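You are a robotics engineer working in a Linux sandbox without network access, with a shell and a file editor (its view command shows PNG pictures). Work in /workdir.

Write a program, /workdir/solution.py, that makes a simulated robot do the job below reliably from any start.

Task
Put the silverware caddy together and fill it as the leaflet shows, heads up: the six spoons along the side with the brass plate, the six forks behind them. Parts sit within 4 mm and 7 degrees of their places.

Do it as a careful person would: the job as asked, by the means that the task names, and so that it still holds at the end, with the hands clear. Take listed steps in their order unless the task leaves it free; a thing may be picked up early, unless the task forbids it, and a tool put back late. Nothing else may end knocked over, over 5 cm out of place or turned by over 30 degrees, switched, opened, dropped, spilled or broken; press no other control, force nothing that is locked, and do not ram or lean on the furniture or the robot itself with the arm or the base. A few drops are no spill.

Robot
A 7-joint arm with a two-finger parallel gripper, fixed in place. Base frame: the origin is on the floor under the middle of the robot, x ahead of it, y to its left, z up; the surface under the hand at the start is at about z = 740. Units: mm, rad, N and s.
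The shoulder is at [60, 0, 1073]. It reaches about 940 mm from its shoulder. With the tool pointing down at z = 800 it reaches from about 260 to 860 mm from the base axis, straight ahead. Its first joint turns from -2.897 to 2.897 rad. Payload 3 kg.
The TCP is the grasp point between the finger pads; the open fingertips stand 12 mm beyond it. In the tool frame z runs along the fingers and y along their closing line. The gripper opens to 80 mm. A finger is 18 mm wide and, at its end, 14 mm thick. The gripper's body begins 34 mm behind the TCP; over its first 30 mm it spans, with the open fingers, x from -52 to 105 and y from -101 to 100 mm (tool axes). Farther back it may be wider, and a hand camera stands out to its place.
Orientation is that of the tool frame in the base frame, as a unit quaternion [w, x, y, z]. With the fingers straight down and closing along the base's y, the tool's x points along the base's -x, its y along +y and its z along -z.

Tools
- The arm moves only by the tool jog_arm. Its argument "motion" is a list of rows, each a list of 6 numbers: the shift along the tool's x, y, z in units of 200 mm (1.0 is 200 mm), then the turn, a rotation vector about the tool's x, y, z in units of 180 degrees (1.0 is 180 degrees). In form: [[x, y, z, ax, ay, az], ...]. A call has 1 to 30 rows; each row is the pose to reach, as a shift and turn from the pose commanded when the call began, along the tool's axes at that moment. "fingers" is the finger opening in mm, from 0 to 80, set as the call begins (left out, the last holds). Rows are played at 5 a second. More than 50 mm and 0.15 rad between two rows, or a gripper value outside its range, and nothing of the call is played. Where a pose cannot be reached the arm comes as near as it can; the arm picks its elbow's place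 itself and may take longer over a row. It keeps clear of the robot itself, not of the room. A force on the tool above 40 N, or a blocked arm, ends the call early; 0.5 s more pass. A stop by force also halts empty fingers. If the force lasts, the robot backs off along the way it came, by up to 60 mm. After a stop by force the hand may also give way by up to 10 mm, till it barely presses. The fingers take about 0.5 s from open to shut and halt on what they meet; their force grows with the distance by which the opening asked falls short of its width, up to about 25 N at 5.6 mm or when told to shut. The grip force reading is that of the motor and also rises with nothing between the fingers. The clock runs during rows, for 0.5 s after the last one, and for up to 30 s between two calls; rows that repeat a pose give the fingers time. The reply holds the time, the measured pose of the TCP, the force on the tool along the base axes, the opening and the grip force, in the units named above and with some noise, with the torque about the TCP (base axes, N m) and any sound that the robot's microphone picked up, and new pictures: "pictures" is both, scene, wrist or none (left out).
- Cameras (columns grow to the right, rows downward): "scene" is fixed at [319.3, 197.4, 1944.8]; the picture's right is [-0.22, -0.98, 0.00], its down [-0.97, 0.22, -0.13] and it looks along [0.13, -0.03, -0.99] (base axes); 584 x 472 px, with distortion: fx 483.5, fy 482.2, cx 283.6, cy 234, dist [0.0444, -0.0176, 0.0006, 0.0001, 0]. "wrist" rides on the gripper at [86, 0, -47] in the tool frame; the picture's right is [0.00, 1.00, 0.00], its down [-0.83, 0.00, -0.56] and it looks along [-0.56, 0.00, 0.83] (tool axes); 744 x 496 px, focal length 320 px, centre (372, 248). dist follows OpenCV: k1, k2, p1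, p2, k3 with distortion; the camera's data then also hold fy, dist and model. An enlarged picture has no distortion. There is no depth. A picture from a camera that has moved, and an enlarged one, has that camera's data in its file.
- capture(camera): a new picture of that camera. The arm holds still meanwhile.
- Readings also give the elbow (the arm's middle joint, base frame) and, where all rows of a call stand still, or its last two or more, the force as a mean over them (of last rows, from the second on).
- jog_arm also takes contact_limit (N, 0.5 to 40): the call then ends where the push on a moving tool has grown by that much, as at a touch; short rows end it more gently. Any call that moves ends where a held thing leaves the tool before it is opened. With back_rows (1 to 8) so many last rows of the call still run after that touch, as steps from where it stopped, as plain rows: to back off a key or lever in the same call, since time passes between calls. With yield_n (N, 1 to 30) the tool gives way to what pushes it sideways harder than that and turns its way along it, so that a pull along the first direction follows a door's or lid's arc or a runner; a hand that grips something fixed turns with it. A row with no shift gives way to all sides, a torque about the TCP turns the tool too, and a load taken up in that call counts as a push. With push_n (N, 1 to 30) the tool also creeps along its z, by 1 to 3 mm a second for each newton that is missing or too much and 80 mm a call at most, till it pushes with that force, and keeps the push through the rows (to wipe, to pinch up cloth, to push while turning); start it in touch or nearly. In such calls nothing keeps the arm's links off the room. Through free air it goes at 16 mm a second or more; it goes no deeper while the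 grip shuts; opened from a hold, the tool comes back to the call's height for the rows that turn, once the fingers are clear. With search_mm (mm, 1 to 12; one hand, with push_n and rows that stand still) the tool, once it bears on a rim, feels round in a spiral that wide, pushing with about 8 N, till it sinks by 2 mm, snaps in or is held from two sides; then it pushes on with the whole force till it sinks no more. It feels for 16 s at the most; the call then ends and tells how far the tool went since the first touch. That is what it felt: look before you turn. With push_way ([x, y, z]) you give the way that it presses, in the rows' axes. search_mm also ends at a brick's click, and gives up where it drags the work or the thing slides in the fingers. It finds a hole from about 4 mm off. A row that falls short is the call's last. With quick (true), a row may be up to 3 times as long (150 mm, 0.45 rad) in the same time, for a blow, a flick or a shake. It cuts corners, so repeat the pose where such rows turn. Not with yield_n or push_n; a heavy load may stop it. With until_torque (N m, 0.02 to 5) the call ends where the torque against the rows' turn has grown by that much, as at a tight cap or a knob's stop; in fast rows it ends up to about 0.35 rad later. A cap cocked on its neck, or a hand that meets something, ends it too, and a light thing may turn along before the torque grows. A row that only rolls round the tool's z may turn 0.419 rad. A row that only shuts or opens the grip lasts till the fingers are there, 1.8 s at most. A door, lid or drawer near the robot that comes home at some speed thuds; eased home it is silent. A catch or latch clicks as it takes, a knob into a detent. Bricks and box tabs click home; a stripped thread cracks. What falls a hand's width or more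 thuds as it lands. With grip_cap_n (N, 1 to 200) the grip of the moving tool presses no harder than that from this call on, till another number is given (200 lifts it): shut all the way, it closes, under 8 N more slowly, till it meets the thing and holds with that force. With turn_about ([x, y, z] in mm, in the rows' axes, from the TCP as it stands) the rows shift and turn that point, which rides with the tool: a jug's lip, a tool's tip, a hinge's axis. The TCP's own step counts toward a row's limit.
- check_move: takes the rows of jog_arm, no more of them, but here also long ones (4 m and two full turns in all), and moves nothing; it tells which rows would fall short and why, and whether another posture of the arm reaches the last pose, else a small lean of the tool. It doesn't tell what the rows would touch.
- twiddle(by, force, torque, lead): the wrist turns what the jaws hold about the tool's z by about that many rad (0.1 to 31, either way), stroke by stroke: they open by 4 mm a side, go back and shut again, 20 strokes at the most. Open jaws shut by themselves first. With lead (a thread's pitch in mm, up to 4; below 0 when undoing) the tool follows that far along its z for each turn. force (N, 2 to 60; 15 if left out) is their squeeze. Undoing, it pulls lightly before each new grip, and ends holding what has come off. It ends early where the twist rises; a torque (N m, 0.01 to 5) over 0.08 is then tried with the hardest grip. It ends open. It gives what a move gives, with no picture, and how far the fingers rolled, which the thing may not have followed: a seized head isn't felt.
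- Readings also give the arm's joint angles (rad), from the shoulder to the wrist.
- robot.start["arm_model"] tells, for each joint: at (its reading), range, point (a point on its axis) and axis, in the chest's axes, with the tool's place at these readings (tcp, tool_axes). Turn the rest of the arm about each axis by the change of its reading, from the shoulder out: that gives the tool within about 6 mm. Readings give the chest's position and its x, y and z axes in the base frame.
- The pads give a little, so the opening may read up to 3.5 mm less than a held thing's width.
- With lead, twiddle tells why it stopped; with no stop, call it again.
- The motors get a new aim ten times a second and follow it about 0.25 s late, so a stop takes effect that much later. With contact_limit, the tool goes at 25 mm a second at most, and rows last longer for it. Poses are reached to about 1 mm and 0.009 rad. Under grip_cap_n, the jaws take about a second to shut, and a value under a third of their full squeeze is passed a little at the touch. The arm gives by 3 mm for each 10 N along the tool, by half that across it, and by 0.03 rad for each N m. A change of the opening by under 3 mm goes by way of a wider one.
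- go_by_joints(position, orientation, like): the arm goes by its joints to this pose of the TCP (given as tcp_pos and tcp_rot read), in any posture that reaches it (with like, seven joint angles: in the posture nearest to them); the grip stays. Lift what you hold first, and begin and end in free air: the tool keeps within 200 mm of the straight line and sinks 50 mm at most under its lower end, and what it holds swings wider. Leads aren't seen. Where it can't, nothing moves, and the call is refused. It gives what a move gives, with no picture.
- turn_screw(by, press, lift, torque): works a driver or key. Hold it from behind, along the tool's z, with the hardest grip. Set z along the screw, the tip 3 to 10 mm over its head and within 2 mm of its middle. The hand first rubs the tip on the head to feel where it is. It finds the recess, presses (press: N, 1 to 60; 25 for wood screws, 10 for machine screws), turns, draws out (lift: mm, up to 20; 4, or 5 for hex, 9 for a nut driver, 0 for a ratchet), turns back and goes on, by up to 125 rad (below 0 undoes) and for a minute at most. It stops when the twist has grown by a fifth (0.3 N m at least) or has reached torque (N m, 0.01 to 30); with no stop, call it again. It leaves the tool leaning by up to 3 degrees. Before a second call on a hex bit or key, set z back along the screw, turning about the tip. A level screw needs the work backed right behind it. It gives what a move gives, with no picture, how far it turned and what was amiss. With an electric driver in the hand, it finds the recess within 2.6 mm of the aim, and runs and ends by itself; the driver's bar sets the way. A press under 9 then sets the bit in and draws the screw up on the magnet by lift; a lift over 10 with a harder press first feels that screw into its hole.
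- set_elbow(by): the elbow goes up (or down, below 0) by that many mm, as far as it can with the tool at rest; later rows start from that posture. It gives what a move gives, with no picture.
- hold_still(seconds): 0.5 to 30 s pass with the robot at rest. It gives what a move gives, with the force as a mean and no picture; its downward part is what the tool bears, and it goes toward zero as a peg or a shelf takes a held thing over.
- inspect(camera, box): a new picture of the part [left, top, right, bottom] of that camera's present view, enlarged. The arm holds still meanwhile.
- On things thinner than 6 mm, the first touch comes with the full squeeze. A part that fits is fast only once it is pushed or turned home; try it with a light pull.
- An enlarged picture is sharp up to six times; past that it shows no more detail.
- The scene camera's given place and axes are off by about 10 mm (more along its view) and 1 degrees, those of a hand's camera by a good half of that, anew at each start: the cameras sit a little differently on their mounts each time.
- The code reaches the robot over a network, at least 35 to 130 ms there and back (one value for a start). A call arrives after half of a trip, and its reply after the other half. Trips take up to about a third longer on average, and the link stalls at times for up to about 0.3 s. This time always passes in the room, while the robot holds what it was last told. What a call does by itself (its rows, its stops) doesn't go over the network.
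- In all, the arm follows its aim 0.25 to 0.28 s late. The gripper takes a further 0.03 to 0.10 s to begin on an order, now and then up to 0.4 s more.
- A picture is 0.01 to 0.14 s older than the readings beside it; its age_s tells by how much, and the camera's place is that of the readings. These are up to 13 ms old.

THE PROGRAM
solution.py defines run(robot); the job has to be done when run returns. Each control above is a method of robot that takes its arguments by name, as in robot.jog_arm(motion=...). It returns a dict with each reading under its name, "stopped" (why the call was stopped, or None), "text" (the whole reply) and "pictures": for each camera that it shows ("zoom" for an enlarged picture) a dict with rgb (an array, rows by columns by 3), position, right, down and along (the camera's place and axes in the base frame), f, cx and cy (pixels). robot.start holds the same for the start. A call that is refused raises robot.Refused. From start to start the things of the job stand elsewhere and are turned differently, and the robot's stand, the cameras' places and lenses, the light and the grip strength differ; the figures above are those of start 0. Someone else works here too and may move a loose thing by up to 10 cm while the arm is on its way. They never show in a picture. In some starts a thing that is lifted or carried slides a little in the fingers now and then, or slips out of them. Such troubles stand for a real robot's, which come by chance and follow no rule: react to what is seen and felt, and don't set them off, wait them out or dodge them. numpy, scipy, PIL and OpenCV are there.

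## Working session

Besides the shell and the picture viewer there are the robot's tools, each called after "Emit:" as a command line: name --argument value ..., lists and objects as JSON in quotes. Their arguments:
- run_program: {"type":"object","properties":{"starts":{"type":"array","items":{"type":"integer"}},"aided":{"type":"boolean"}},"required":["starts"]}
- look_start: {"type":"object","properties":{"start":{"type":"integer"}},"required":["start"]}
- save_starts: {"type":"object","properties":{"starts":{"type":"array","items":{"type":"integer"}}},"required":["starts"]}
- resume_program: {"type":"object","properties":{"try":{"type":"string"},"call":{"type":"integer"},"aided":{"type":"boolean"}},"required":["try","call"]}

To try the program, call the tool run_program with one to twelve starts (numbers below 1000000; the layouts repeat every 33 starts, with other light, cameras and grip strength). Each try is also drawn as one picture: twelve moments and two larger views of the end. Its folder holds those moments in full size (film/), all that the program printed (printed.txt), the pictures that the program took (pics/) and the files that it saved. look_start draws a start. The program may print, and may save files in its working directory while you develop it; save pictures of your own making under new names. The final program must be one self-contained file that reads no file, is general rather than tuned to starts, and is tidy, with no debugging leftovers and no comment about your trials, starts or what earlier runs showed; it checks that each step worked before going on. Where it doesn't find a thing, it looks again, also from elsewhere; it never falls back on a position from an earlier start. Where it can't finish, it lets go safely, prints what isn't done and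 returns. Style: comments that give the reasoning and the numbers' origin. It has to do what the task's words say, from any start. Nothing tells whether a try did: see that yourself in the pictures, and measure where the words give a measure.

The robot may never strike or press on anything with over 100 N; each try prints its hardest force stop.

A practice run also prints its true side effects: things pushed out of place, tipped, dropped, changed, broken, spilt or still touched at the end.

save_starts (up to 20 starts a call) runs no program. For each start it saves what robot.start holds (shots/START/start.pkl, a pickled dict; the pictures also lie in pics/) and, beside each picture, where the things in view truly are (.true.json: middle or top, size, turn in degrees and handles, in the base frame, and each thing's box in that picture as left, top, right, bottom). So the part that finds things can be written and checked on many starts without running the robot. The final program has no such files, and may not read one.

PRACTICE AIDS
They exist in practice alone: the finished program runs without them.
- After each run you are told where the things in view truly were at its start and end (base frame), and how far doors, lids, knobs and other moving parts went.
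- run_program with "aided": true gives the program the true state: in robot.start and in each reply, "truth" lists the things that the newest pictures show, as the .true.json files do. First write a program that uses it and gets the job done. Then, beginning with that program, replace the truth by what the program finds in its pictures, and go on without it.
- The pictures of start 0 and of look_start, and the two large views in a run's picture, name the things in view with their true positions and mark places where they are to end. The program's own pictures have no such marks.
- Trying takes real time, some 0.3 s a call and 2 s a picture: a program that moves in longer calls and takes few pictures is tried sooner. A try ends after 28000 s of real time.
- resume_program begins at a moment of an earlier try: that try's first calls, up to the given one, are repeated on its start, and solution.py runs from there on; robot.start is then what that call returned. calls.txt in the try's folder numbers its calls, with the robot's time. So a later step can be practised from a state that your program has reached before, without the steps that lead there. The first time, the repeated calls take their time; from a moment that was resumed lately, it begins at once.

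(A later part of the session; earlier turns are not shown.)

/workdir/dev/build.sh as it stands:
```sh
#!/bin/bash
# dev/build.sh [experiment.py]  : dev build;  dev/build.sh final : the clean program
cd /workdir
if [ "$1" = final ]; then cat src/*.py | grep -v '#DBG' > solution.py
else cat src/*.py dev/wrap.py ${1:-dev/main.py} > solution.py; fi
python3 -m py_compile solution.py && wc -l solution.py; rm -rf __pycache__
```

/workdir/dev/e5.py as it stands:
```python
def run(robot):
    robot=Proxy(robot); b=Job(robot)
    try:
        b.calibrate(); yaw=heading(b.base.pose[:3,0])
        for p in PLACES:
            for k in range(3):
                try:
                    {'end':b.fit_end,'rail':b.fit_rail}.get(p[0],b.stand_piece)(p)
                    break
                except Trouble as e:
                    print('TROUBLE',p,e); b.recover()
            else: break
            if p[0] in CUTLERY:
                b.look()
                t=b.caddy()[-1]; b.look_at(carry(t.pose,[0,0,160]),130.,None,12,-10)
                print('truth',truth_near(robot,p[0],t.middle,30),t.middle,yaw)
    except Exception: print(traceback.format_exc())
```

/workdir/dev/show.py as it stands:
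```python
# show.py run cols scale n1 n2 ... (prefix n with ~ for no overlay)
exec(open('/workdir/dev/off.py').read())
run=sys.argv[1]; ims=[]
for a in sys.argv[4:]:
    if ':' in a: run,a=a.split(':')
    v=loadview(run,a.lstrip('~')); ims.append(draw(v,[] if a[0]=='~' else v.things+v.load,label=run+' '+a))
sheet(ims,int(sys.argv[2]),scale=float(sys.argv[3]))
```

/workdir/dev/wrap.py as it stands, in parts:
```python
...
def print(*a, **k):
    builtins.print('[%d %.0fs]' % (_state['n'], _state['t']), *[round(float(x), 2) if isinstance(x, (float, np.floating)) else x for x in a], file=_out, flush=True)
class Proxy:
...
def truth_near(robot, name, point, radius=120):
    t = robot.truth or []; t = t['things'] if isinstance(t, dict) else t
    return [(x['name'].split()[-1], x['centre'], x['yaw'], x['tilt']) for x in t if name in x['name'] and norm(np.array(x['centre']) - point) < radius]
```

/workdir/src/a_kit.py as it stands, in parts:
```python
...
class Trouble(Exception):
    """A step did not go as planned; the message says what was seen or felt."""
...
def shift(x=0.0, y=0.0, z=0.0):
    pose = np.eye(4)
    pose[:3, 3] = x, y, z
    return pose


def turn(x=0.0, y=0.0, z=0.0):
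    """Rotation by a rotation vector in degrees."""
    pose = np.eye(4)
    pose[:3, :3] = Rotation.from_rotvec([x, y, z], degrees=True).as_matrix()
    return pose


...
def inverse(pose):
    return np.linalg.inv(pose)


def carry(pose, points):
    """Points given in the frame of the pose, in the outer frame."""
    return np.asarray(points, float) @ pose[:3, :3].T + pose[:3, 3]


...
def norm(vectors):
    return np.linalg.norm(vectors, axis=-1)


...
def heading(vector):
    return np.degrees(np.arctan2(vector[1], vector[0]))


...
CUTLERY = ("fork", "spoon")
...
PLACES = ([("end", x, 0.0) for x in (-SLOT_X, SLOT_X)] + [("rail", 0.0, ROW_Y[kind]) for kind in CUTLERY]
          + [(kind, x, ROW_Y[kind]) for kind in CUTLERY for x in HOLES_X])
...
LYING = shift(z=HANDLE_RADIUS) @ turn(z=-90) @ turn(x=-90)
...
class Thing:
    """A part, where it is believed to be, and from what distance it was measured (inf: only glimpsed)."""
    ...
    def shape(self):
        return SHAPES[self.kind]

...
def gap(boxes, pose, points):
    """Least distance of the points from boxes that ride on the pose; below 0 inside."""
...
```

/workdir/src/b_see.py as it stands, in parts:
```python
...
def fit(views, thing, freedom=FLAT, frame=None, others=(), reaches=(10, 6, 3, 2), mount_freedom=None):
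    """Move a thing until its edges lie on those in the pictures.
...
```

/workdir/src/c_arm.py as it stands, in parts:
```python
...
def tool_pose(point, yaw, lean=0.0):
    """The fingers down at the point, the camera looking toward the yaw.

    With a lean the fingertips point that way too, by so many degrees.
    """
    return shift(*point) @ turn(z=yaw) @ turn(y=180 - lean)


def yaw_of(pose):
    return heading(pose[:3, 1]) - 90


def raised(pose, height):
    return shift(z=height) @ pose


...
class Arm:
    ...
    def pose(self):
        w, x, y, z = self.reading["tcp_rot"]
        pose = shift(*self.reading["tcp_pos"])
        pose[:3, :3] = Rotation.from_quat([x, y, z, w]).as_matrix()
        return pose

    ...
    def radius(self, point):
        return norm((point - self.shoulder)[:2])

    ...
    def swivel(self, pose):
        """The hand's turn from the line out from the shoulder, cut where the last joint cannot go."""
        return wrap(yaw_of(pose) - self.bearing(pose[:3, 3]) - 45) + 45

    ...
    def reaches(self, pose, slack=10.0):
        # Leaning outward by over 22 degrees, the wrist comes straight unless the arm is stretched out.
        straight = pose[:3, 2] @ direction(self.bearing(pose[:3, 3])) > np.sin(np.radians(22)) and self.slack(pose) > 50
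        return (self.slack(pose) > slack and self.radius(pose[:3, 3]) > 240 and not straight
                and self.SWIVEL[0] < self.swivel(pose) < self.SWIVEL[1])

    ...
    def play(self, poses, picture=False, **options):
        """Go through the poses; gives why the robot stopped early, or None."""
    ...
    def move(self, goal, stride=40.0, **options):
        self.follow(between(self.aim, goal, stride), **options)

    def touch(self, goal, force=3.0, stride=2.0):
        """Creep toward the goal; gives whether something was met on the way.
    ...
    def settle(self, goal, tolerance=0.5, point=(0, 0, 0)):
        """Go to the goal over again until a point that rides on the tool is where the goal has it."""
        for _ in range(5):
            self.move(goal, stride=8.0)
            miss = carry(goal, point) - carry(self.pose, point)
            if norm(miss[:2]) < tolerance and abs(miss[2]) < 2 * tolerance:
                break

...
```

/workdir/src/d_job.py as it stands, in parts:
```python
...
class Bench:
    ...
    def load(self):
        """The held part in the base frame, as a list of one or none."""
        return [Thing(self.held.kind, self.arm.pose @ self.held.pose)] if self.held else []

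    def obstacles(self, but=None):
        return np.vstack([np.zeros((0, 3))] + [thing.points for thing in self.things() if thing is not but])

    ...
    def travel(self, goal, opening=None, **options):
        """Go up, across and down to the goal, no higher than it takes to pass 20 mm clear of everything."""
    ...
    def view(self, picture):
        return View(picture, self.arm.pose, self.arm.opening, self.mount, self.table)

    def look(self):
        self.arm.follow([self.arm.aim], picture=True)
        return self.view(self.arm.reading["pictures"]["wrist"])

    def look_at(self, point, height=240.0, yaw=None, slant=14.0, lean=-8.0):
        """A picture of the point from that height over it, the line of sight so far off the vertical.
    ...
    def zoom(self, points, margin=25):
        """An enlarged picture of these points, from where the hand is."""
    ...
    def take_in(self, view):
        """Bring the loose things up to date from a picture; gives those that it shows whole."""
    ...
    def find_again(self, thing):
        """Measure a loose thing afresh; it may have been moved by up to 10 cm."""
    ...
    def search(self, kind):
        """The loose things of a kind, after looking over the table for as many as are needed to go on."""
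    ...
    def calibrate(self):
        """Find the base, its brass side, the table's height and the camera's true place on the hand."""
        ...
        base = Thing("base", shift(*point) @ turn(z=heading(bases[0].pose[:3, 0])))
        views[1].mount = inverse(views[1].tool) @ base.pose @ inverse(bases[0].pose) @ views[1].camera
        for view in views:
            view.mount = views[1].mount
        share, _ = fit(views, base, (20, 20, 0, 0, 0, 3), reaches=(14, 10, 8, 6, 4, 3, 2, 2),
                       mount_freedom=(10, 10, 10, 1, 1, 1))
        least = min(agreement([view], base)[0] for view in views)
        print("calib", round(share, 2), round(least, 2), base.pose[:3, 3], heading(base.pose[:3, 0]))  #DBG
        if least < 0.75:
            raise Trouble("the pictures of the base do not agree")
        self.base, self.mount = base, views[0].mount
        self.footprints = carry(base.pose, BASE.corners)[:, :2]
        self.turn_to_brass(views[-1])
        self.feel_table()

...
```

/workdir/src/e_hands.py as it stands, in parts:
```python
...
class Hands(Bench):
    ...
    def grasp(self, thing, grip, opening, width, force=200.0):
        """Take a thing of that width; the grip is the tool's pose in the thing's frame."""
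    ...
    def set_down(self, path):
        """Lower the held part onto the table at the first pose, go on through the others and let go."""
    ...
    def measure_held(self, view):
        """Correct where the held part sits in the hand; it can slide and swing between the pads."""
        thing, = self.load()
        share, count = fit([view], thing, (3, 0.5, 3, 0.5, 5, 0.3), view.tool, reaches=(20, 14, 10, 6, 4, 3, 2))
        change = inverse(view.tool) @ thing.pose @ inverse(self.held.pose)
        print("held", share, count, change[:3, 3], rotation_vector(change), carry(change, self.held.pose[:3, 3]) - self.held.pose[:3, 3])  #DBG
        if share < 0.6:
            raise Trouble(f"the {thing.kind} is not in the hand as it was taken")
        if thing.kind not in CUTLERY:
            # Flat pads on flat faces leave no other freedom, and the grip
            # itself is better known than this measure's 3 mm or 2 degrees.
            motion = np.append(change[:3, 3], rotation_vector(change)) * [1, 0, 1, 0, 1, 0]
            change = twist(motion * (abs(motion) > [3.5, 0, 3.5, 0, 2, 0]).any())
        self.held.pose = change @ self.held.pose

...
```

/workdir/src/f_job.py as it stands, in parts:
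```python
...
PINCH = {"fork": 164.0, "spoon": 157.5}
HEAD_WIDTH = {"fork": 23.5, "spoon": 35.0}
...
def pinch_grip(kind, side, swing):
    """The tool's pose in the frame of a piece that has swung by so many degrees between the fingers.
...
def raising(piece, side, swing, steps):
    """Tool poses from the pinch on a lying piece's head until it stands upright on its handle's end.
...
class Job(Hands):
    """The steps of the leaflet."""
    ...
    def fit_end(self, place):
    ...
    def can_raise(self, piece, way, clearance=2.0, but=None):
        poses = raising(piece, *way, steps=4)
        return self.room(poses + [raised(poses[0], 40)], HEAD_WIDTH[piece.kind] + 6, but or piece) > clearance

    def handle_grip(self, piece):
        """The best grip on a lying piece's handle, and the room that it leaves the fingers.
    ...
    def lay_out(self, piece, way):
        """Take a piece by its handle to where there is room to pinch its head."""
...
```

View /workdir/runs/014_start1/film.png

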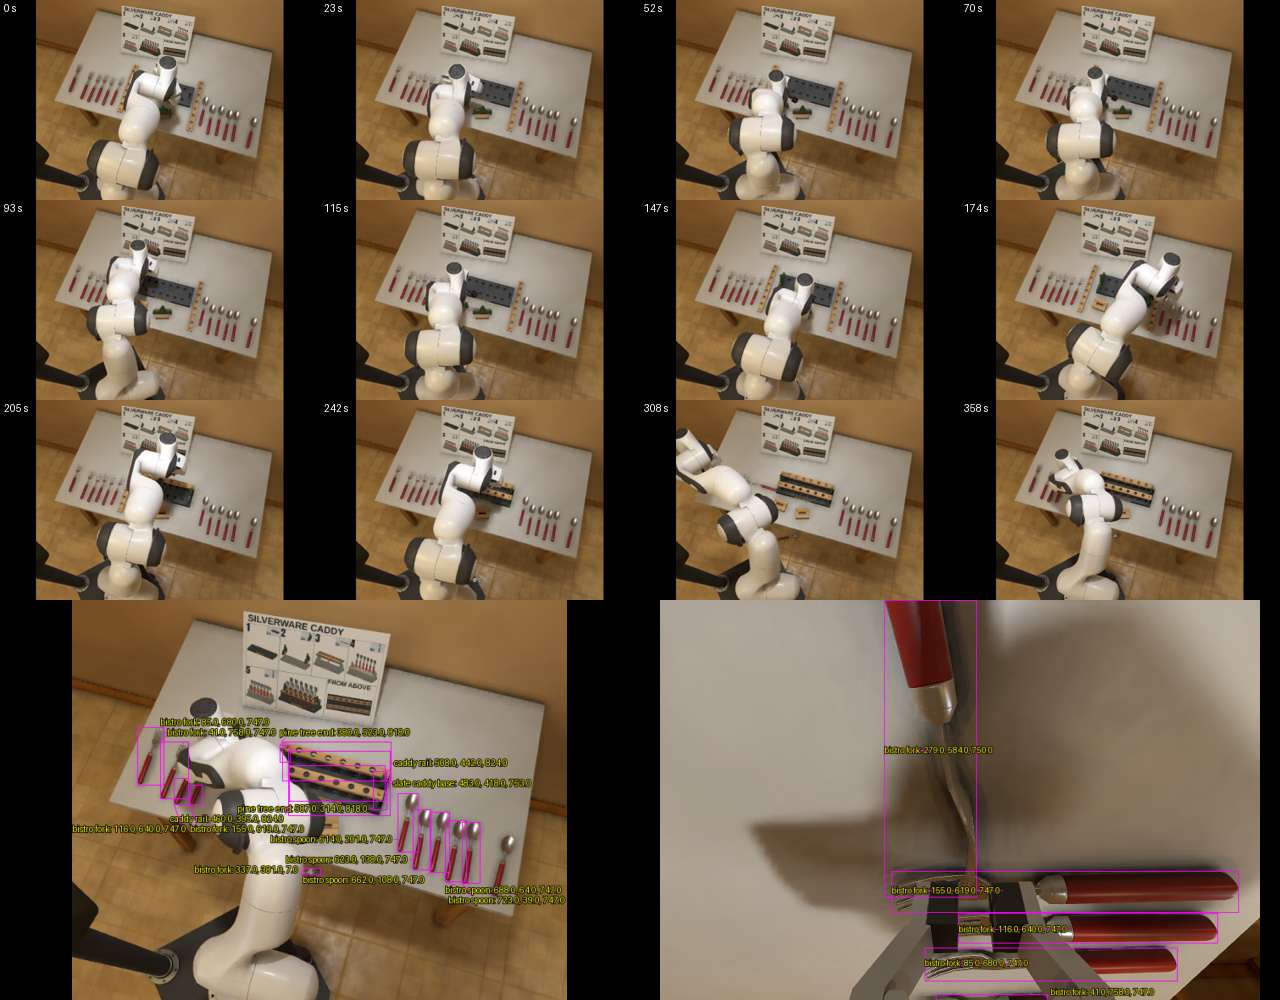

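```bash
cd /workdir && cat > dev/e6.py <<'EOF'
def run(robot):
    robot=Proxy(robot); b=Job(robot); arm=b.arm
    b.calibrate()
    def wait(force, rows=5, n=1, until=0):
        ws=[]
        for _ in range(n):
            s=arm.play([arm.aim]*rows, fingers=0.0, grip_cap_n=force); ws.append((arm.reading['time'],arm.opening,arm.reading['grip_force'],bool(s)))
            if arm.opening<until and not s: break
        print('wait',force,ws, arm.reading['contact_force'])
    for kind in CUTLERY:
      for force in (200.,7.,12.):
        try:
            th=b.search(kind)
            th=[t for t in th if not getattr(t,'used',0) and not any(norm(t.middle-u)<25 for u in _used)]
            t=min(th,key=lambda t:(not b.can_raise(t,(1,90)),arm.radius(t.middle))); t=b.find_again(t)
            if not b.can_raise(t,(1,90)): t=b.lay_out(t,(1,90))
            _used.append(t.middle)
            print('==',kind,force,t.middle)
            goal=t.pose@pinch_grip(kind,1,0)
            b.travel(raised(goal,40),HEAD_WIDTH[kind]+6); arm.settle(raised(goal,18),0.7); arm.touch(goal,stride=3.0)
            wait(force,5,10,14); b.look()
            if arm.opening<14:
                wait(3.,8); 
                path=raising(t,1,90,14)
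                s=arm.play(path[:14]+[path[13]]); print('mid',s,arm.opening); b.look()
                s=arm.play(path[14:]+[path[-1],raised(path[-1],5)]); print('up',s,arm.opening); b.look()
                wait(200.,5); b.look()
                s=arm.play([raised(arm.aim,20)]*30); print('hold',s,arm.opening); b.look()
                b.zoom(carry(arm.pose,[[0,-30,-30],[0,30,70]]),5)
                s=arm.play([path[-1]]); wait(3.,8); s=arm.play(path[::-1]); print('down',s,arm.opening); b.look()
            arm.play([arm.aim]*3,fingers=HEAD_WIDTH[kind]+8, grip_cap_n=200.); arm.move(raised(arm.aim,30))
            b.take_in(b.look_at(t.middle,230.))
        except Exception: print(traceback.format_exc()); b.held=None; arm.play([arm.aim]*3,fingers=45.); arm.play([raised(arm.aim,30)])
_used=[]
EOF
sed -i 's/^    b.calibrate()$/    b.calibrate(); b.search("end"); b.take_in(b.look_at(b.base.middle+200*b.base.pose[:3,0],340.)); b.take_in(b.look_at(b.base.middle-200*b.base.pose[:3,0],340.))/' dev/e6.py; dev/build.sh dev/e6.py
```

```text
1529 solution.py
```

Emit:
run_program --starts '[1,3]' --aided true

```text
start 1: the program ran to its end; ended at 240 s after 94 calls; force stops 0; side effects: none; picture: runs/015_start1/film.png
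truly, at the start (base frame, mm): slate caddy base middle [483.0, 418.0, 753.0], turned -45.0 degrees; pine tree end middle [307.0, 408.0, 813.0], turned -50.0 degrees; pine tree end middle [395.0, 299.0, 813.0], turned -28.0 degrees; caddy rail middle [295.0, 544.0, 746.0], turned 45.0 degrees; caddy rail middle [593.0, 251.0, 746.0], turned 45.0 degrees; bistro fork middle [227.0, 557.0, 747.0], turned -47.0 degrees; bistro fork middle [182.0, 582.0, 747.0], turned -45.0 degrees; bistro fork middle [155.0, 619.0, 747.0], turned -45.0 degrees; bistro fork middle [116.0, 640.0, 747.0], turned -46.0 degrees; bistro fork middle [85.0, 680.0, 747.0], turned -43.0 degrees; bistro fork middle [41.0, 758.0, 747.0], turned -41.0 degrees; bistro spoon middle [614.0, 201.0, 747.0], turned -45.0 degrees; bistro spoon middle [623.0, 138.0, 747.0], turned -43.0 degrees; bistro spoon middle [662.0, 108.0, 747.0], turned -45.0 degrees; bistro spoon middle [688.0, 64.0, 747.0], turned -46.0 degrees; bistro spoon middle [723.0, 39.0, 747.0], turned -43.0 degrees
truly, at the end (base frame, mm): slate caddy base middle [483.0, 418.0, 753.0], turned -45.0 degrees; pine tree end middle [307.0, 408.0, 813.0], turned -50.0 degrees; pine tree end middle [395.0, 299.0, 813.0], turned -28.0 degrees; caddy rail middle [295.0, 544.0, 746.0], turned 45.0 degrees; caddy rail middle [593.0, 251.0, 746.0], turned 45.0 degrees; bistro fork middle [227.0, 557.0, 747.0], turned -47.0 degrees; bistro fork middle [183.0, 581.0, 747.0], turned -45.0 degrees; bistro fork middle [180.0, 644.0, 747.0], turned -45.0 degrees; bistro fork middle [116.0, 640.0, 747.0], turned -46.0 degrees; bistro fork middle [85.0, 680.0, 747.0], turned -43.0 degrees; bistro fork middle [41.0, 758.0, 747.0], turned -41.0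 degrees; bistro spoon middle [614.0, 201.0, 747.0], turned -45.0 degrees; bistro spoon middle [623.0, 138.0, 747.0], turned -43.0 degrees; bistro spoon middle [662.0, 108.0, 747.0], turned -45.0 degrees; bistro spoon middle [688.0, 64.0, 747.0], turned -46.0 degrees; bistro spoon middle [723.0, 39.0, 747.0], turned -43.0 degrees

start 3: the program crashed; ended at 23 s after 6 calls; force stops 0; side effects: none; picture: runs/015_start3/film.png
truly, at the start (base frame, mm): slate caddy base middle [486.0, 501.0, 753.0], turned -43.0 degrees; pine tree end middle [313.0, 489.0, 813.0], turned -17.0 degrees; pine tree end middle [470.0, 346.0, 813.0], turned -35.0 degrees; caddy rail middle [308.0, 630.0, 746.0], turned 45.0 degrees; caddy rail middle [602.0, 326.0, 746.0], turned 44.0 degrees; bistro fork middle [236.0, 625.0, 747.0], turned -44.0 degrees; bistro fork middle [181.0, 655.0, 747.0], turned -43.0 degrees; bistro fork middle [155.0, 689.0, 747.0], turned -45.0 degrees; bistro fork middle [116.0, 711.0, 747.0], turned -46.0 degrees; bistro fork middle [115.0, 774.0, 747.0], turned -45.0 degrees; bistro fork middle [26.0, 807.0, 747.0], turned -26.0 degrees; bistro spoon middle [589.0, 235.0, 747.0], turned -46.0 degrees; bistro spoon middle [623.0, 209.0, 747.0], turned -43.0 degrees; bistro spoon middle [662.0, 179.0, 747.0], turned -45.0 degrees; bistro spoon middle [688.0, 135.0, 747.0], turned -46.0 degrees; bistro spoon middle [723.0, 110.0, 747.0], turned -43.0 degrees
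truly, at the end (base frame, mm): slate caddy base middle [486.0, 501.0, 753.0], turned -43.0 degrees; pine tree end middle [313.0, 489.0, 813.0], turned -17.0 degrees; pine tree end middle [470.0, 346.0, 813.0], turned -35.0 degrees; caddy rail middle [308.0, 630.0, 746.0], turned 45.0 degrees; caddy rail middle [602.0, 326.0, 746.0], turned 44.0 degrees; bistro fork middle [236.0, 625.0, 747.0], turned -44.0 degrees; bistro fork middle [181.0, 655.0, 747.0], turned -43.0 degrees; bistro fork middle [155.0, 689.0, 747.0], turned -45.0 degrees; bistro fork middle [116.0, 711.0, 747.0], turned -46.0 degrees; bistro fork middle [115.0, 774.0, 747.0], turned -45.0 degrees; bistro fork middle [26.0, 807.0, 747.0], turned -26.0 degrees; bistro spoon middle [589.0, 235.0, 747.0], turned -46.0 degrees; bistro spoon middle [623.0, 209.0, 747.0], turned -43.0 degrees; bistro spoon middle [662.0, 179.0, 747.0], turned -45.0 degrees; bistro spoon middle [688.0, 135.0, 747.0], turned -46.0 degrees; bistro spoon middle [723.0, 110.0, 747.0], turned -43.0 degrees
Traceback (most recent call last):
  File "solution.py", line 1498, in run
    b.calibrate(); b.search("end"); b.take_in(b.look_at(b.base.middle+200*b.base.pose[:3,0],340.)); b.take_in(b.look_at(b.base.middle-200*b.base.pose[:3,0],340.))
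    ~~~~~~~~~~~^^
  File "solution.py", line 1085, in calibrate
    raise Trouble("the pictures of the base do not agree")
<run_path>.Trouble: the pictures of the base do not agree
```

```bash
cd /workdir; for s in 1 3; do echo == $s; cut -c1-260 runs/015_start$s/out.txt | grep -v '^  '; done
```

```text
== 1
[6 23s] calib 0.87 0.79 [483.57 417.79 766.  ] 135.09
[6 23s] brass [np.float64(0.9879893064498901), np.float64(0.14417970180511475)]
[9 32s] table 0.3
[15 54s] == fork 200.0 [227.73 557.87 747.8 ]
[28 79s] wait 200.0 [(64.0, 22.5, 36.9, False), (65.7, 22.5, 37.4, False), (67.3, 22.5, 37.2, False), (69.0, 22.5, 36.6, False), (70.6, 22.5, 37.5, False), (72.3, 22.5, 37.4, False), (73.9, 22.5, 37.3, False), (75.6, 22.5, 37.4, False), (77.3, 22.4, 37.0, Fals
[33 89s] == fork 7.0 [182.87 582.11 747.8 ]
[48 116s] wait 7.0 [(100.7, 23.2, 8.4, False), (102.3, 23.2, 8.0, False), (104.0, 23.2, 8.5, False), (105.7, 23.2, 8.3, False), (107.3, 23.2, 8.5, False), (109.0, 23.2, 8.1, False), (110.6, 23.2, 8.0, False), (112.2, 23.2, 8.3, False), (113.9, 23.2, 8.1, False
[53 126s] lay out [155.33 619.02 747.8 ] to [181.49 644.73 747.8 ] 45.17 grip [ 0. -6. 80.] 9.19
[57 138s] grasp fork 14.2 [-0.59  0.65  0.1 ]
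[63 149s] == fork 12.0 [180.32 644.74 747.8 ]
[80 178s] wait 12.0 [(163.0, 22.9, 10.3, False), (164.7, 22.9, 10.1, False), (166.4, 22.9, 10.9, False), (168.0, 22.9, 10.3, False), (169.7, 22.9, 10.6, False), (171.3, 22.9, 10.7, False), (173.0, 22.9, 10.7, False), (174.7, 22.9, 10.5, False), (176.4, 22.9, 1
[86 197s] Traceback (most recent call last):
<run_path>.Trouble: there is no free spot for the spoon

[89 212s] Traceback (most recent call last):
<run_path>.Trouble: there is no free spot for the spoon

[92 226s] Traceback (most recent call last):
<run_path>.Trouble: there is no free spot for the spoon

== 3
[6 23s] calib 0.87 0.72 [486.23 500.65 766.  ] 136.45
```

```bash
cd /workdir && ls runs/014_start1/views | tail -8; python3 dev/show.py 014_start1 2 1 ~125 125 015_start1:~28 ~48; sed -n 125,131p runs/014_start1/calls.log | cut -c1-200
```

```text
0118.pkl
0119.pkl
0120.pkl
0121.pkl
0122.pkl
0123.pkl
0124.pkl
0125.pkl
125 jog_arm 25 {'fingers': 80.0, 'grip_cap_n': 200.0, 'pictures': 'wrist'} -> 342.7 [265.5, 572.8, 927.7] [-0.022, -0.57, 0.821, -0.014] F [0.03, -0.21, -0.16] T [0.01, -0.01, 0.01] w 80.0 0.0  
126 jog_arm 16 {'fingers': 29.5, 'grip_cap_n': 200.0} -> 347.5 [224.2, 622.2, 794.3] [0.0, 0.915, -0.403, -0.001] F [-0.31, 0.49, -0.61] T [-0.02, -0.01, -0.01] w 29.5 0.0  
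127 jog_arm 3 {} -> 348.8 [223.7, 621.5, 774.2] [-0.001, 0.915, -0.403, -0.002] F [0.6, 0.7, -0.3] T [0.0, 0.03, 0.0] w 29.5 0.0  
128 jog_arm 7 {'contact_limit': 3.0} -> 350.9 [224.0, 622.1, 753.5] [0.0, 0.917, -0.399, -0.001] F [-1.1, -0.4, 0.4] T [-0.04, 0.02, 0.02] w 29.5 0.1  
129 jog_arm 10 {'fingers': 0.0, 'grip_cap_n': 3.0} -> 355.1 [223.9, 621.9, 753.5] [0.001, 0.917, -0.4, 0.0] F [0.02, -0.12, 0.03] T [-0.03, 0.0, -0.02] w 3.6 5.3  
130 jog_arm 3 {'fingers': 11.6, 'grip_cap_n': 200.0} -> 356.4 [223.9, 621.9, 753.5] [0.001, 0.917, -0.4, 0.0] F [-0.19, 0.09, 0.05] T [0.01, 0.03, 0.02] w 11.6 0.0  
131 jog_arm 3 {} -> 357.6 [223.7, 622.5, 793.3] [0.0, 0.917, -0.4, 0.0] F [-0.2, -0.3, -0.8] T [-0.01, 0.02, 0.0] w 11.6 0.0  Traceback (most recent call last):
  File "/workdir/dev/show.py", line 6, in <module>
    v=loadview(run,a.lstrip('~')); ims.append(draw(v,[] if a[0]=='~' else v.things+v.load,label=run+' '+a))
  File "<string>", line 31, in loadview
FileNotFoundError: [Errno 2] No such file or directory: '/workdir/runs/015_start1/views/0028.pkl'
```

View /workdir/dev/m.png

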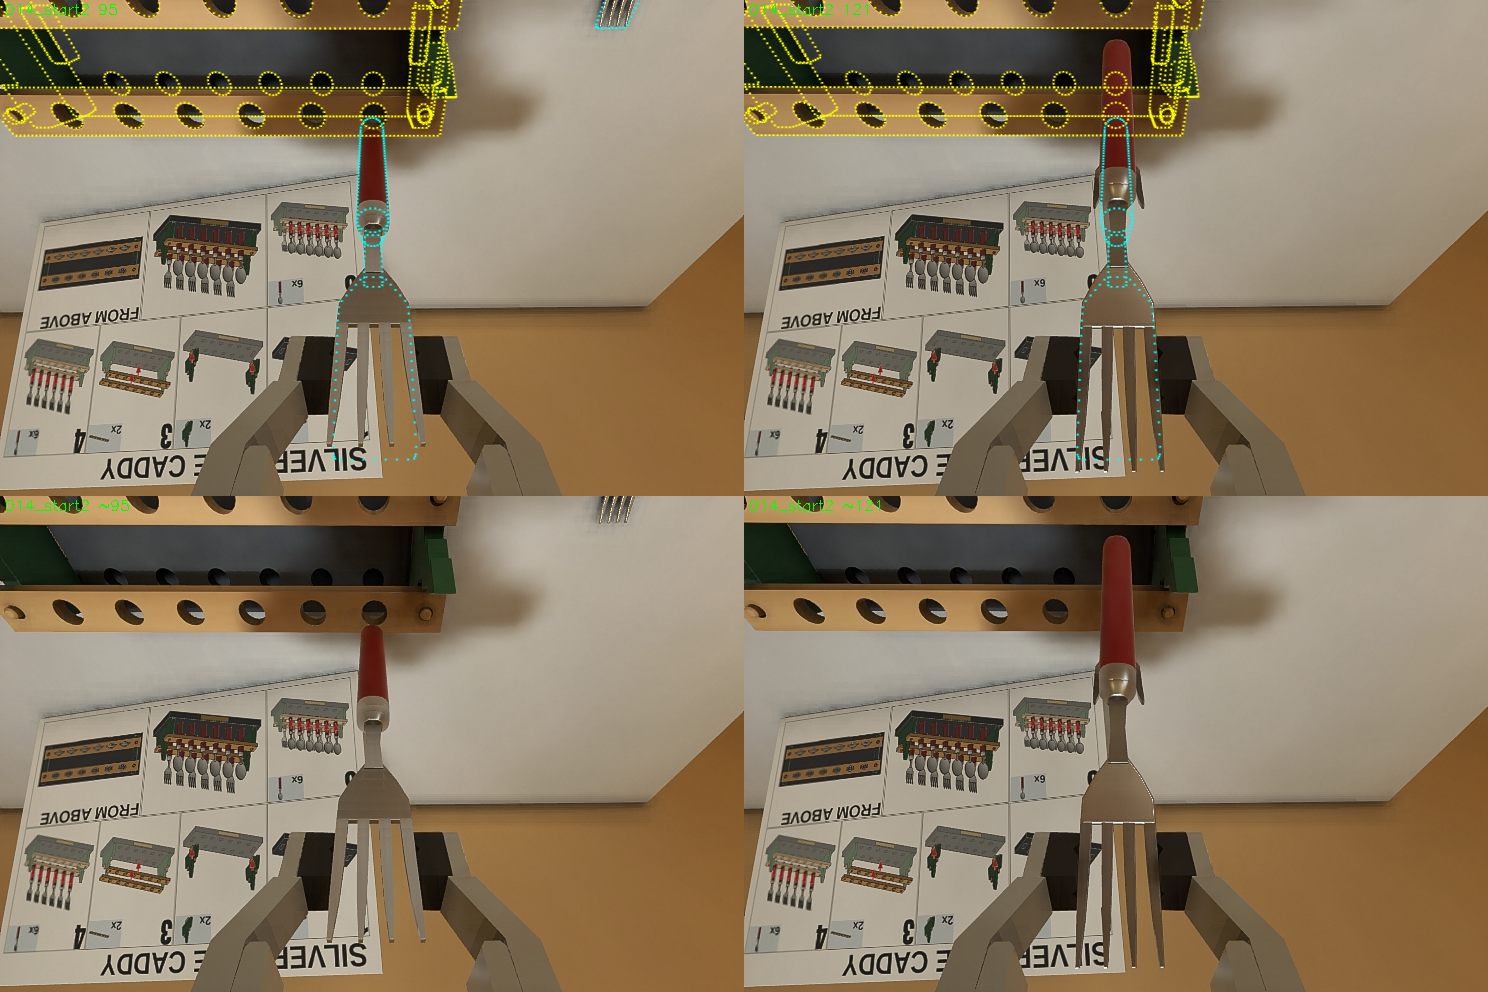

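```bash
cd /workdir && ls runs/015_start1/views | tr '\n' ' '; python3 dev/show.py 014_start1 2 1 ~125 125 015_start1:~29 ~49
```

```text
0001.pkl 0002.pkl 0003.pkl 0004.pkl 0005.pkl 0006.pkl 0011.pkl 0012.pkl 0013.pkl 0014.pkl 0015.pkl 0029.pkl 0032.pkl 0033.pkl 0049.pkl 0052.pkl 0053.pkl 0063.pkl 0081.pkl 0084.pkl 0085.pkl 0086.pkl 0089.pkl 0092.pkl 
```

View /workdir/dev/m.png

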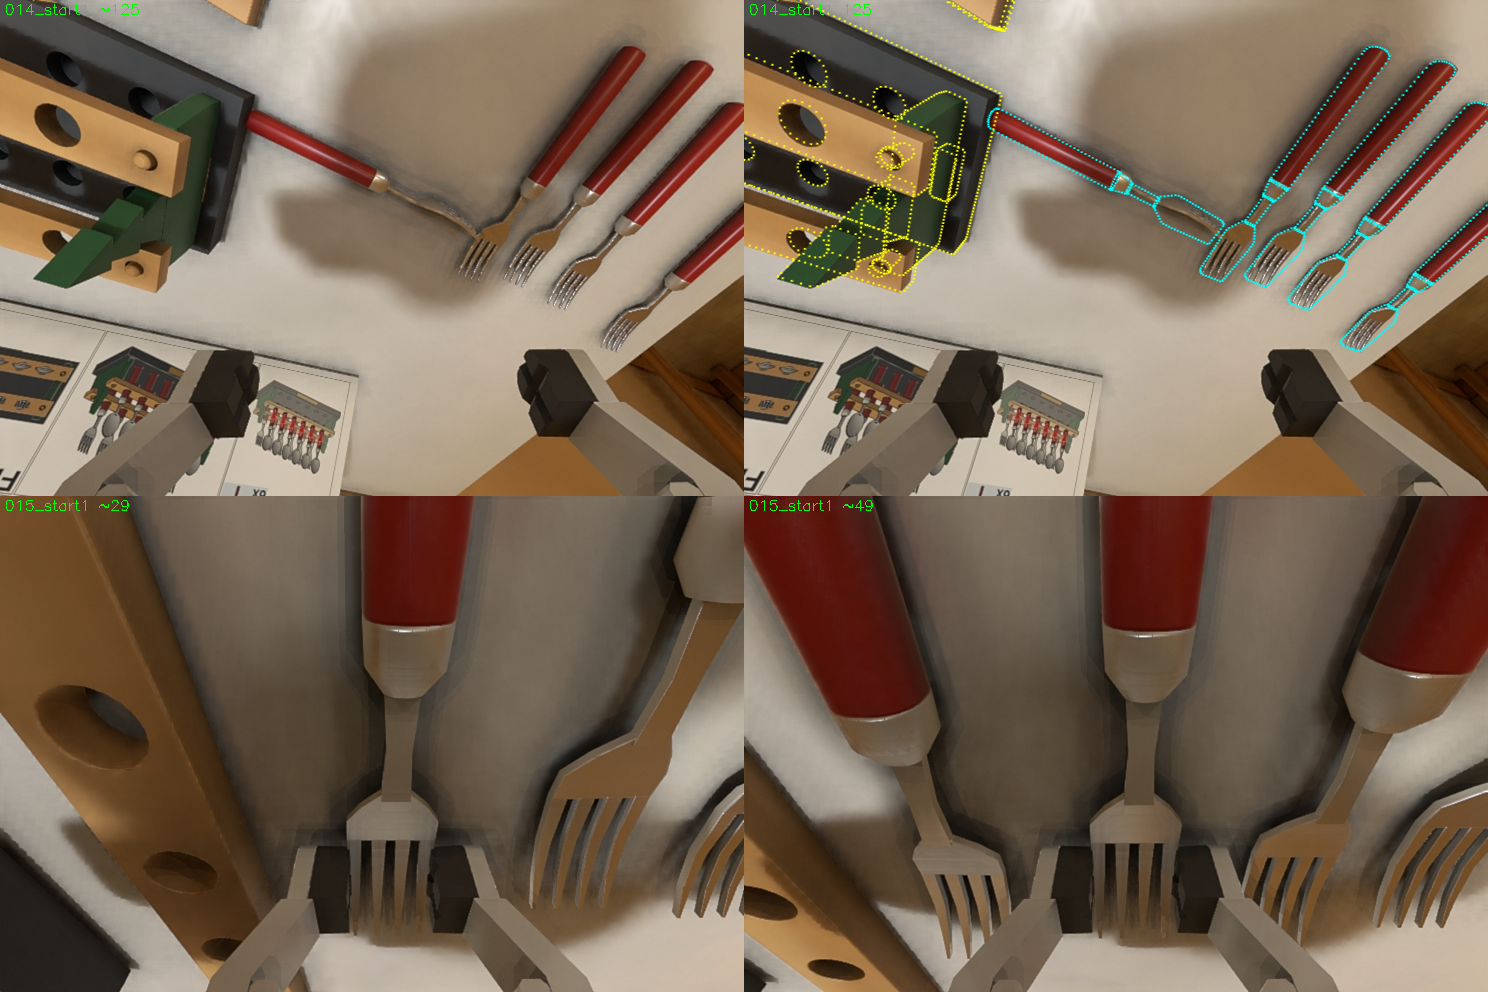

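```bash
cd /workdir && python3 dev/show.py 014_start1 2 1 19 014_start11:39 015_start3:2 5; python3 - <<'EOF'
import json,glob
f=glob.glob('/workdir/shots/0/**/*scene*.true.json',recursive=True)[0]
t=json.load(open(f)); t=t['things'] if isinstance(t,dict) else t
for x in t[:1]+t[5:6]+t[-1:]: print(x)
EOF
```

```text
{'name': 'slate caddy base', 'centre': [610.0, 129.0, 753.0], 'size': [330.0, 124.0, 26.0], 'yaw': -89.0, 'tilt': 0, 'foot_top_z': [740.0, 766.0], 'box': [213, 132, 356, 212]}
{'name': 'bistro fork', 'centre': [540.0, 383.0, 747.0], 'size': [24.0, 15.0, 190.0], 'yaw': -91.0, 'tilt': 90, 'foot_top_z': [740.0, 755.0], 'box': [178, 184, 199, 260]}
{'name': 'bistro spoon', 'centre': [538.0, -334.0, 747.0], 'size': [35.0, 15.0, 185.0], 'yaw': -89.0, 'tilt': 90, 'foot_top_z': [740.0, 755.0], 'box': [458, 125, 487, 197]}
```

View /workdir/dev/m.png

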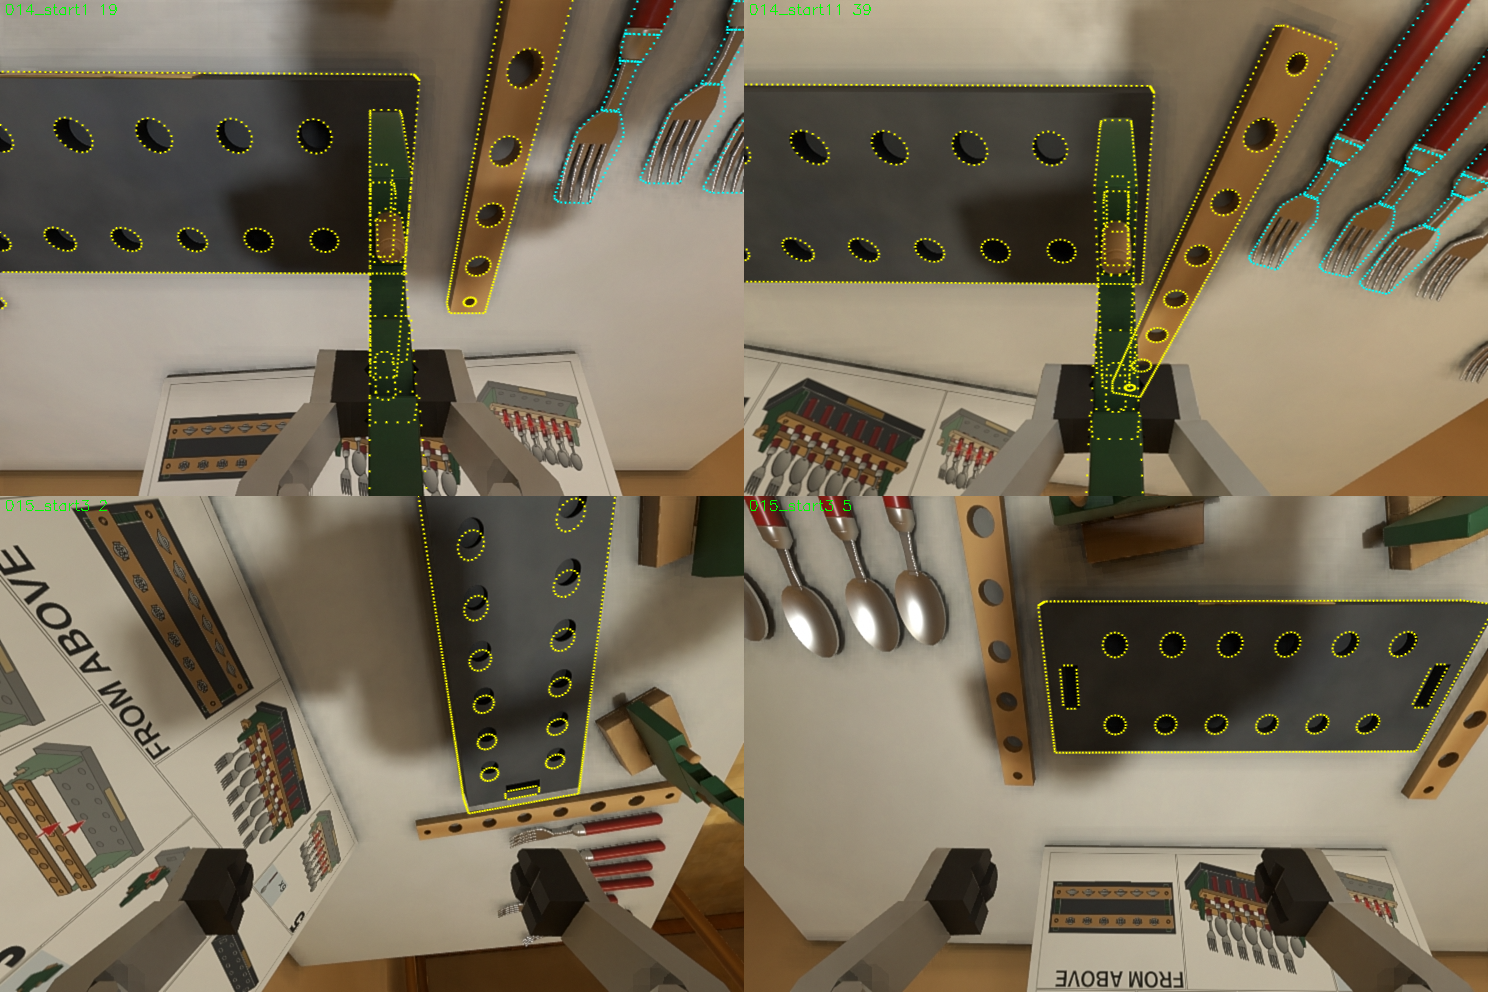

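```bash
cd /workdir && python3 - <<'EOF'
import re
p='src/d_job.py'; s=open(p).read()
s=s.replace("        if least < 0.75:","        if share < 0.75 or least < 0.55:")
open(p,'w').write(s)
p='src/e_hands.py'; s=open(p).read()
s=s.replace("""        thing, = self.load()
        share, count = fit([view], thing, (3, 0.5, 3, 0.5, 5, 0.3), view.tool, reaches=(20, 14, 10, 6, 4, 3, 2))
""","""        for reaches in ((4, 3, 2), (10, 6, 4, 3, 2), (20, 14, 10, 6, 4, 3, 2)):
            thing, = self.load()
            share, count = fit([view], thing, (3, 0.5, 3, 0.5, 5, 0.3), view.tool, reaches=reaches)
            if share > 0.75:
                break
""")
open(p,'w').write(s)
EOF
cat > dev/e7.py <<'EOF'
def G(kind, side, roll, swing=0):
    c=shift(z=PINCH[kind])
    return turn(z=roll)@c@turn(x=-swing)@inverse(c)@inverse(LYING)@tool_pose([PINCH[kind],0,7.5+3],90-90*side)
def run(robot):
    robot=Proxy(robot); b=Job(robot); arm=b.arm
    b.calibrate()
    for p in PLACES[:2]: b.fit_end(p)
    def wait(force, rows=5, n=1, until=0):
        ws=[]
        for _ in range(n):
            s=arm.play([arm.aim]*rows, fingers=0.0, grip_cap_n=force); ws.append((arm.reading['time'],arm.opening,arm.reading['grip_force'],bool(s)))
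            if arm.opening<until and not s: break
        print('wait',force,ws, arm.reading['contact_force'])
    used=[]
    for kind,force,light in (('fork',200.,3.),('spoon',200.,3.),('fork',7.,1.5),('spoon',7.,1.5)):
        try:
            th=[t for t in b.search(kind) if not any(norm(t.middle-u)<40 for u in used)]
            t=b.find_again(min(th,key=lambda t:arm.radius(t.middle))); used.append(t.middle); home=t.pose
            grip,room=b.handle_grip(t)
            opts=[]
            for h in b.holders:
                for a in range(0,360,15):
                    P=shift(*h.pose[:3,3])@turn(z=a)@shift(-72)@LYING
                    heel=shift(*h.pose[:3,3]+18*h.pose[:3,1])@turn(z=a)@LYING@shift(0,4.5,3)
                    for side in (1,-1):
                        piv=lambda al,sw:heel@turn(x=al)@shift(0,-4.5,-3)@G(kind,side,0,sw)
                        path=[piv(15+40*k/12,90*k/12) for k in range(13)]+[piv(55+35*k/6,90) for k in range(1,7)]
                        for roll in (25,-25):
                            r=min(b.room([P@grip],24,h),b.room([P@G(kind,side,roll)],50,h),b.room(path[::3],20,h),gap(np.array([[t.shape.low,t.shape.high]]),P,b.obstacles(h)))
                            opts.append((min(r,15)-abs(arm.swivel(P@grip)-20)/100-abs(arm.swivel(path[0])-20)/100,P,side,roll,path,h))
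            r,P,side,roll,path,h=max(opts,key=lambda o:o[0]); print('==',kind,force,r,heading(P[:3,2]),side,roll)
            b.grasp(t,grip,24,15); arm.move(raised(arm.aim,25),stride=10.)
            t=b.set_down([P@inverse(b.held.pose)]); b.loose.remove(t)
            b.look_at(carry(P,[0,0,130]),150.,yaw_of(P@G(kind,side,0)),20,0); b.zoom(carry(P,[[0,0,90],[0,0,190]])); print(truth_near(robot,kind,t.middle,60),t.middle,heading(P[:3,2]))
            goal=P@G(kind,side,roll)
            b.travel(goal@shift(z=-50),HEAD_WIDTH[kind]+12); arm.settle(goal@shift(z=-30),0.7); arm.touch(goal,stride=3.0); b.look()
            wait(force,3,10,14); b.look()
            if arm.opening>14 or arm.opening<1: raise Trouble('no flip')
            wait(200.,3); arm.move(raised(arm.aim,25),stride=10.)
            b.held=Thing(kind,inverse(G(kind,side,np.sign(roll)*90))); b.look()
            b.travel(raised(path[0],15)); arm.move(raised(path[0],1),stride=5.); wait(light,8); b.look()
            s=arm.play(path[:13]+[path[12]]); print('mid',s,arm.opening); b.look()
            s=arm.play(path[13:]+[path[-1]]); print('up',s,arm.opening)
            c=shift(z=PINCH[kind]); b.held.pose=inverse(turn(z=np.sign(roll)*90)@G(kind,side,0,90)); b.look(); print(truth_near(robot,kind,b.load()[0].middle,60),b.load()[0].middle)
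            wait(200.,5); s=arm.play([raised(arm.aim,20)]*25); print('hold',s,arm.opening); b.look(); print(truth_near(robot,kind,b.load()[0].middle,60),b.load()[0].middle)
            b.zoom(carry(arm.pose,[[0,-30,-30],[0,30,170]]),5)
            s=arm.play([path[-1]]); wait(light,8); s=arm.play(path[::-1]); wait(200.,3); arm.move(raised(arm.aim,25),stride=10.)
            b.held=Thing(kind,inverse(G(kind,side,np.sign(roll)*90)))
            back=home@G(kind,side,0)
            if not arm.reaches(back): back=home@shift(z=190)@turn(y=180)@G(kind,side,0)
            b.travel(raised(back,14)); b.held=None; arm.play([arm.aim]*3,fingers=20.); arm.move(raised(arm.aim,40))
            b.take_in(b.look_at(home[:3,3],300.))
        except Exception: print(traceback.format_exc()); b.held=None; arm.play([arm.aim]*3,fingers=45.); arm.play([raised(arm.aim,40)]); b.look(); break
EOF
dev/build.sh dev/e7.py
```

```text
1551 solution.py
```

Emit:
run_program --starts '[1,3]' --aided true

```text
start 1: the program ran to its end; ended at 190 s after 71 calls; force stops 0; side effects: none; picture: runs/016_start1/film.png
truly, at the start (base frame, mm): slate caddy base middle [483.0, 418.0, 753.0], turned -45.0 degrees; pine tree end middle [307.0, 408.0, 813.0], turned -50.0 degrees; pine tree end middle [395.0, 299.0, 813.0], turned -28.0 degrees; caddy rail middle [295.0, 544.0, 746.0], turned 45.0 degrees; caddy rail middle [593.0, 251.0, 746.0], turned 45.0 degrees; bistro fork middle [227.0, 557.0, 747.0], turned -47.0 degrees; bistro fork middle [182.0, 582.0, 747.0], turned -45.0 degrees; bistro fork middle [155.0, 619.0, 747.0], turned -45.0 degrees; bistro fork middle [116.0, 640.0, 747.0], turned -46.0 degrees; bistro fork middle [85.0, 680.0, 747.0], turned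 -43.0 degrees; bistro fork middle [41.0, 758.0, 747.0], turned -41.0 degrees; bistro spoon middle [614.0, 201.0, 747.0], turned -45.0 degrees; bistro spoon middle [623.0, 138.0, 747.0], turned -43.0 degrees; bistro spoon middle [662.0, 108.0, 747.0], turned -45.0 degrees; bistro spoon middle [688.0, 64.0, 747.0], turned -46.0 degrees; bistro spoon middle [723.0, 39.0, 747.0], turned -43.0 degrees
truly, at the end (base frame, mm): slate caddy base middle [483.0, 418.0, 753.0], turned -45.0 degrees; pine tree end middle [380.0, 522.0, 818.0], turned -135.0 degrees; pine tree end middle [587.0, 314.0, 818.0], turned 45.0 degrees; caddy rail middle [295.0, 544.0, 746.0], turned 45.0 degrees; caddy rail middle [593.0, 251.0, 746.0], turned 45.0 degrees; bistro fork middle [373.0, 305.0, 769.0], turned 94.0 degrees; bistro fork middle [182.0, 582.0, 747.0], turned -45.0 degrees; bistro fork middle [155.0, 619.0, 747.0], turned -45.0 degrees; bistro fork middle [116.0, 640.0, 747.0], turned -46.0 degrees; bistro fork middle [85.0, 680.0, 747.0], turned -43.0 degrees; bistro fork middle [41.0, 758.0, 747.0], turned -41.0 degrees; bistro spoon middle [614.0, 201.0, 747.0], turned -45.0 degrees; bistro spoon middle [623.0, 138.0, 747.0], turned -43.0 degrees; bistro spoon middle [662.0, 108.0, 747.0], turned -45.0 degrees; bistro spoon middle [688.0, 64.0, 747.0], turned -46.0 degrees; bistro spoon middle [723.0, 39.0, 747.0], turned -43.0 degrees

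start 3: the program ran to its end; ended at 523 s after 211 calls; force stops 0; side effects: none; picture: runs/016_start3/film.png
truly, at the start (base frame, mm): slate caddy base middle [486.0, 501.0, 753.0], turned -43.0 degrees; pine tree end middle [313.0, 489.0, 813.0], turned -17.0 degrees; pine tree end middle [470.0, 346.0, 813.0], turned -35.0 degrees; caddy rail middle [308.0, 630.0, 746.0], turned 45.0 degrees; caddy rail middle [602.0, 326.0, 746.0], turned 44.0 degrees; bistro fork middle [236.0, 625.0, 747.0], turned -44.0 degrees; bistro fork middle [181.0, 655.0, 747.0], turned -43.0 degrees; bistro fork middle [155.0, 689.0, 747.0], turned -45.0 degrees; bistro fork middle [116.0, 711.0, 747.0], turned -46.0 degrees; bistro fork middle [115.0, 774.0, 747.0], turned -45.0 degrees; bistro fork middle [26.0, 807.0, 747.0], turned -26.0 degrees; bistro spoon middle [589.0, 235.0, 747.0], turned -46.0 degrees; bistro spoon middle [623.0, 209.0, 747.0], turned -43.0 degrees; bistro spoon middle [662.0, 179.0, 747.0], turned -45.0 degrees; bistro spoon middle [688.0, 135.0, 747.0], turned -46.0 degrees; bistro spoon middle [723.0, 110.0, 747.0], turned -43.0 degrees
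truly, at the end (base frame, mm): slate caddy base middle [486.0, 501.0, 753.0], turned -43.0 degrees; pine tree end middle [379.0, 602.0, 818.0], turned -133.0 degrees; pine tree end middle [593.0, 400.0, 818.0], turned -133.0 degrees; caddy rail middle [308.0, 630.0, 746.0], turned 45.0 degrees; caddy rail middle [602.0, 326.0, 746.0], turned 44.0 degrees; bistro fork middle [225.0, 638.0, 750.0], turned -146.0 degrees; bistro fork middle [161.0, 663.0, 750.0], turned -146.0 degrees; bistro fork middle [155.0, 690.0, 747.0], turned -49.0 degrees; bistro fork middle [116.0, 711.0, 747.0], turned -46.0 degrees; bistro fork middle [115.0, 774.0, 747.0], turned -45.0 degrees; bistro fork middle [26.0, 807.0, 747.0], turned -26.0 degrees; bistro spoon middle [589.0, 229.0, 747.0], turned -44.0 degrees; bistro spoon middle [456.0, 361.0, 769.0], turned 43.0 degrees; bistro spoon middle [662.0, 179.0, 747.0], turned -45.0 degrees; bistro spoon middle [688.0, 135.0, 747.0], turned -46.0 degrees; bistro spoon middle [723.0, 110.0, 747.0], turned -43.0 degrees
```

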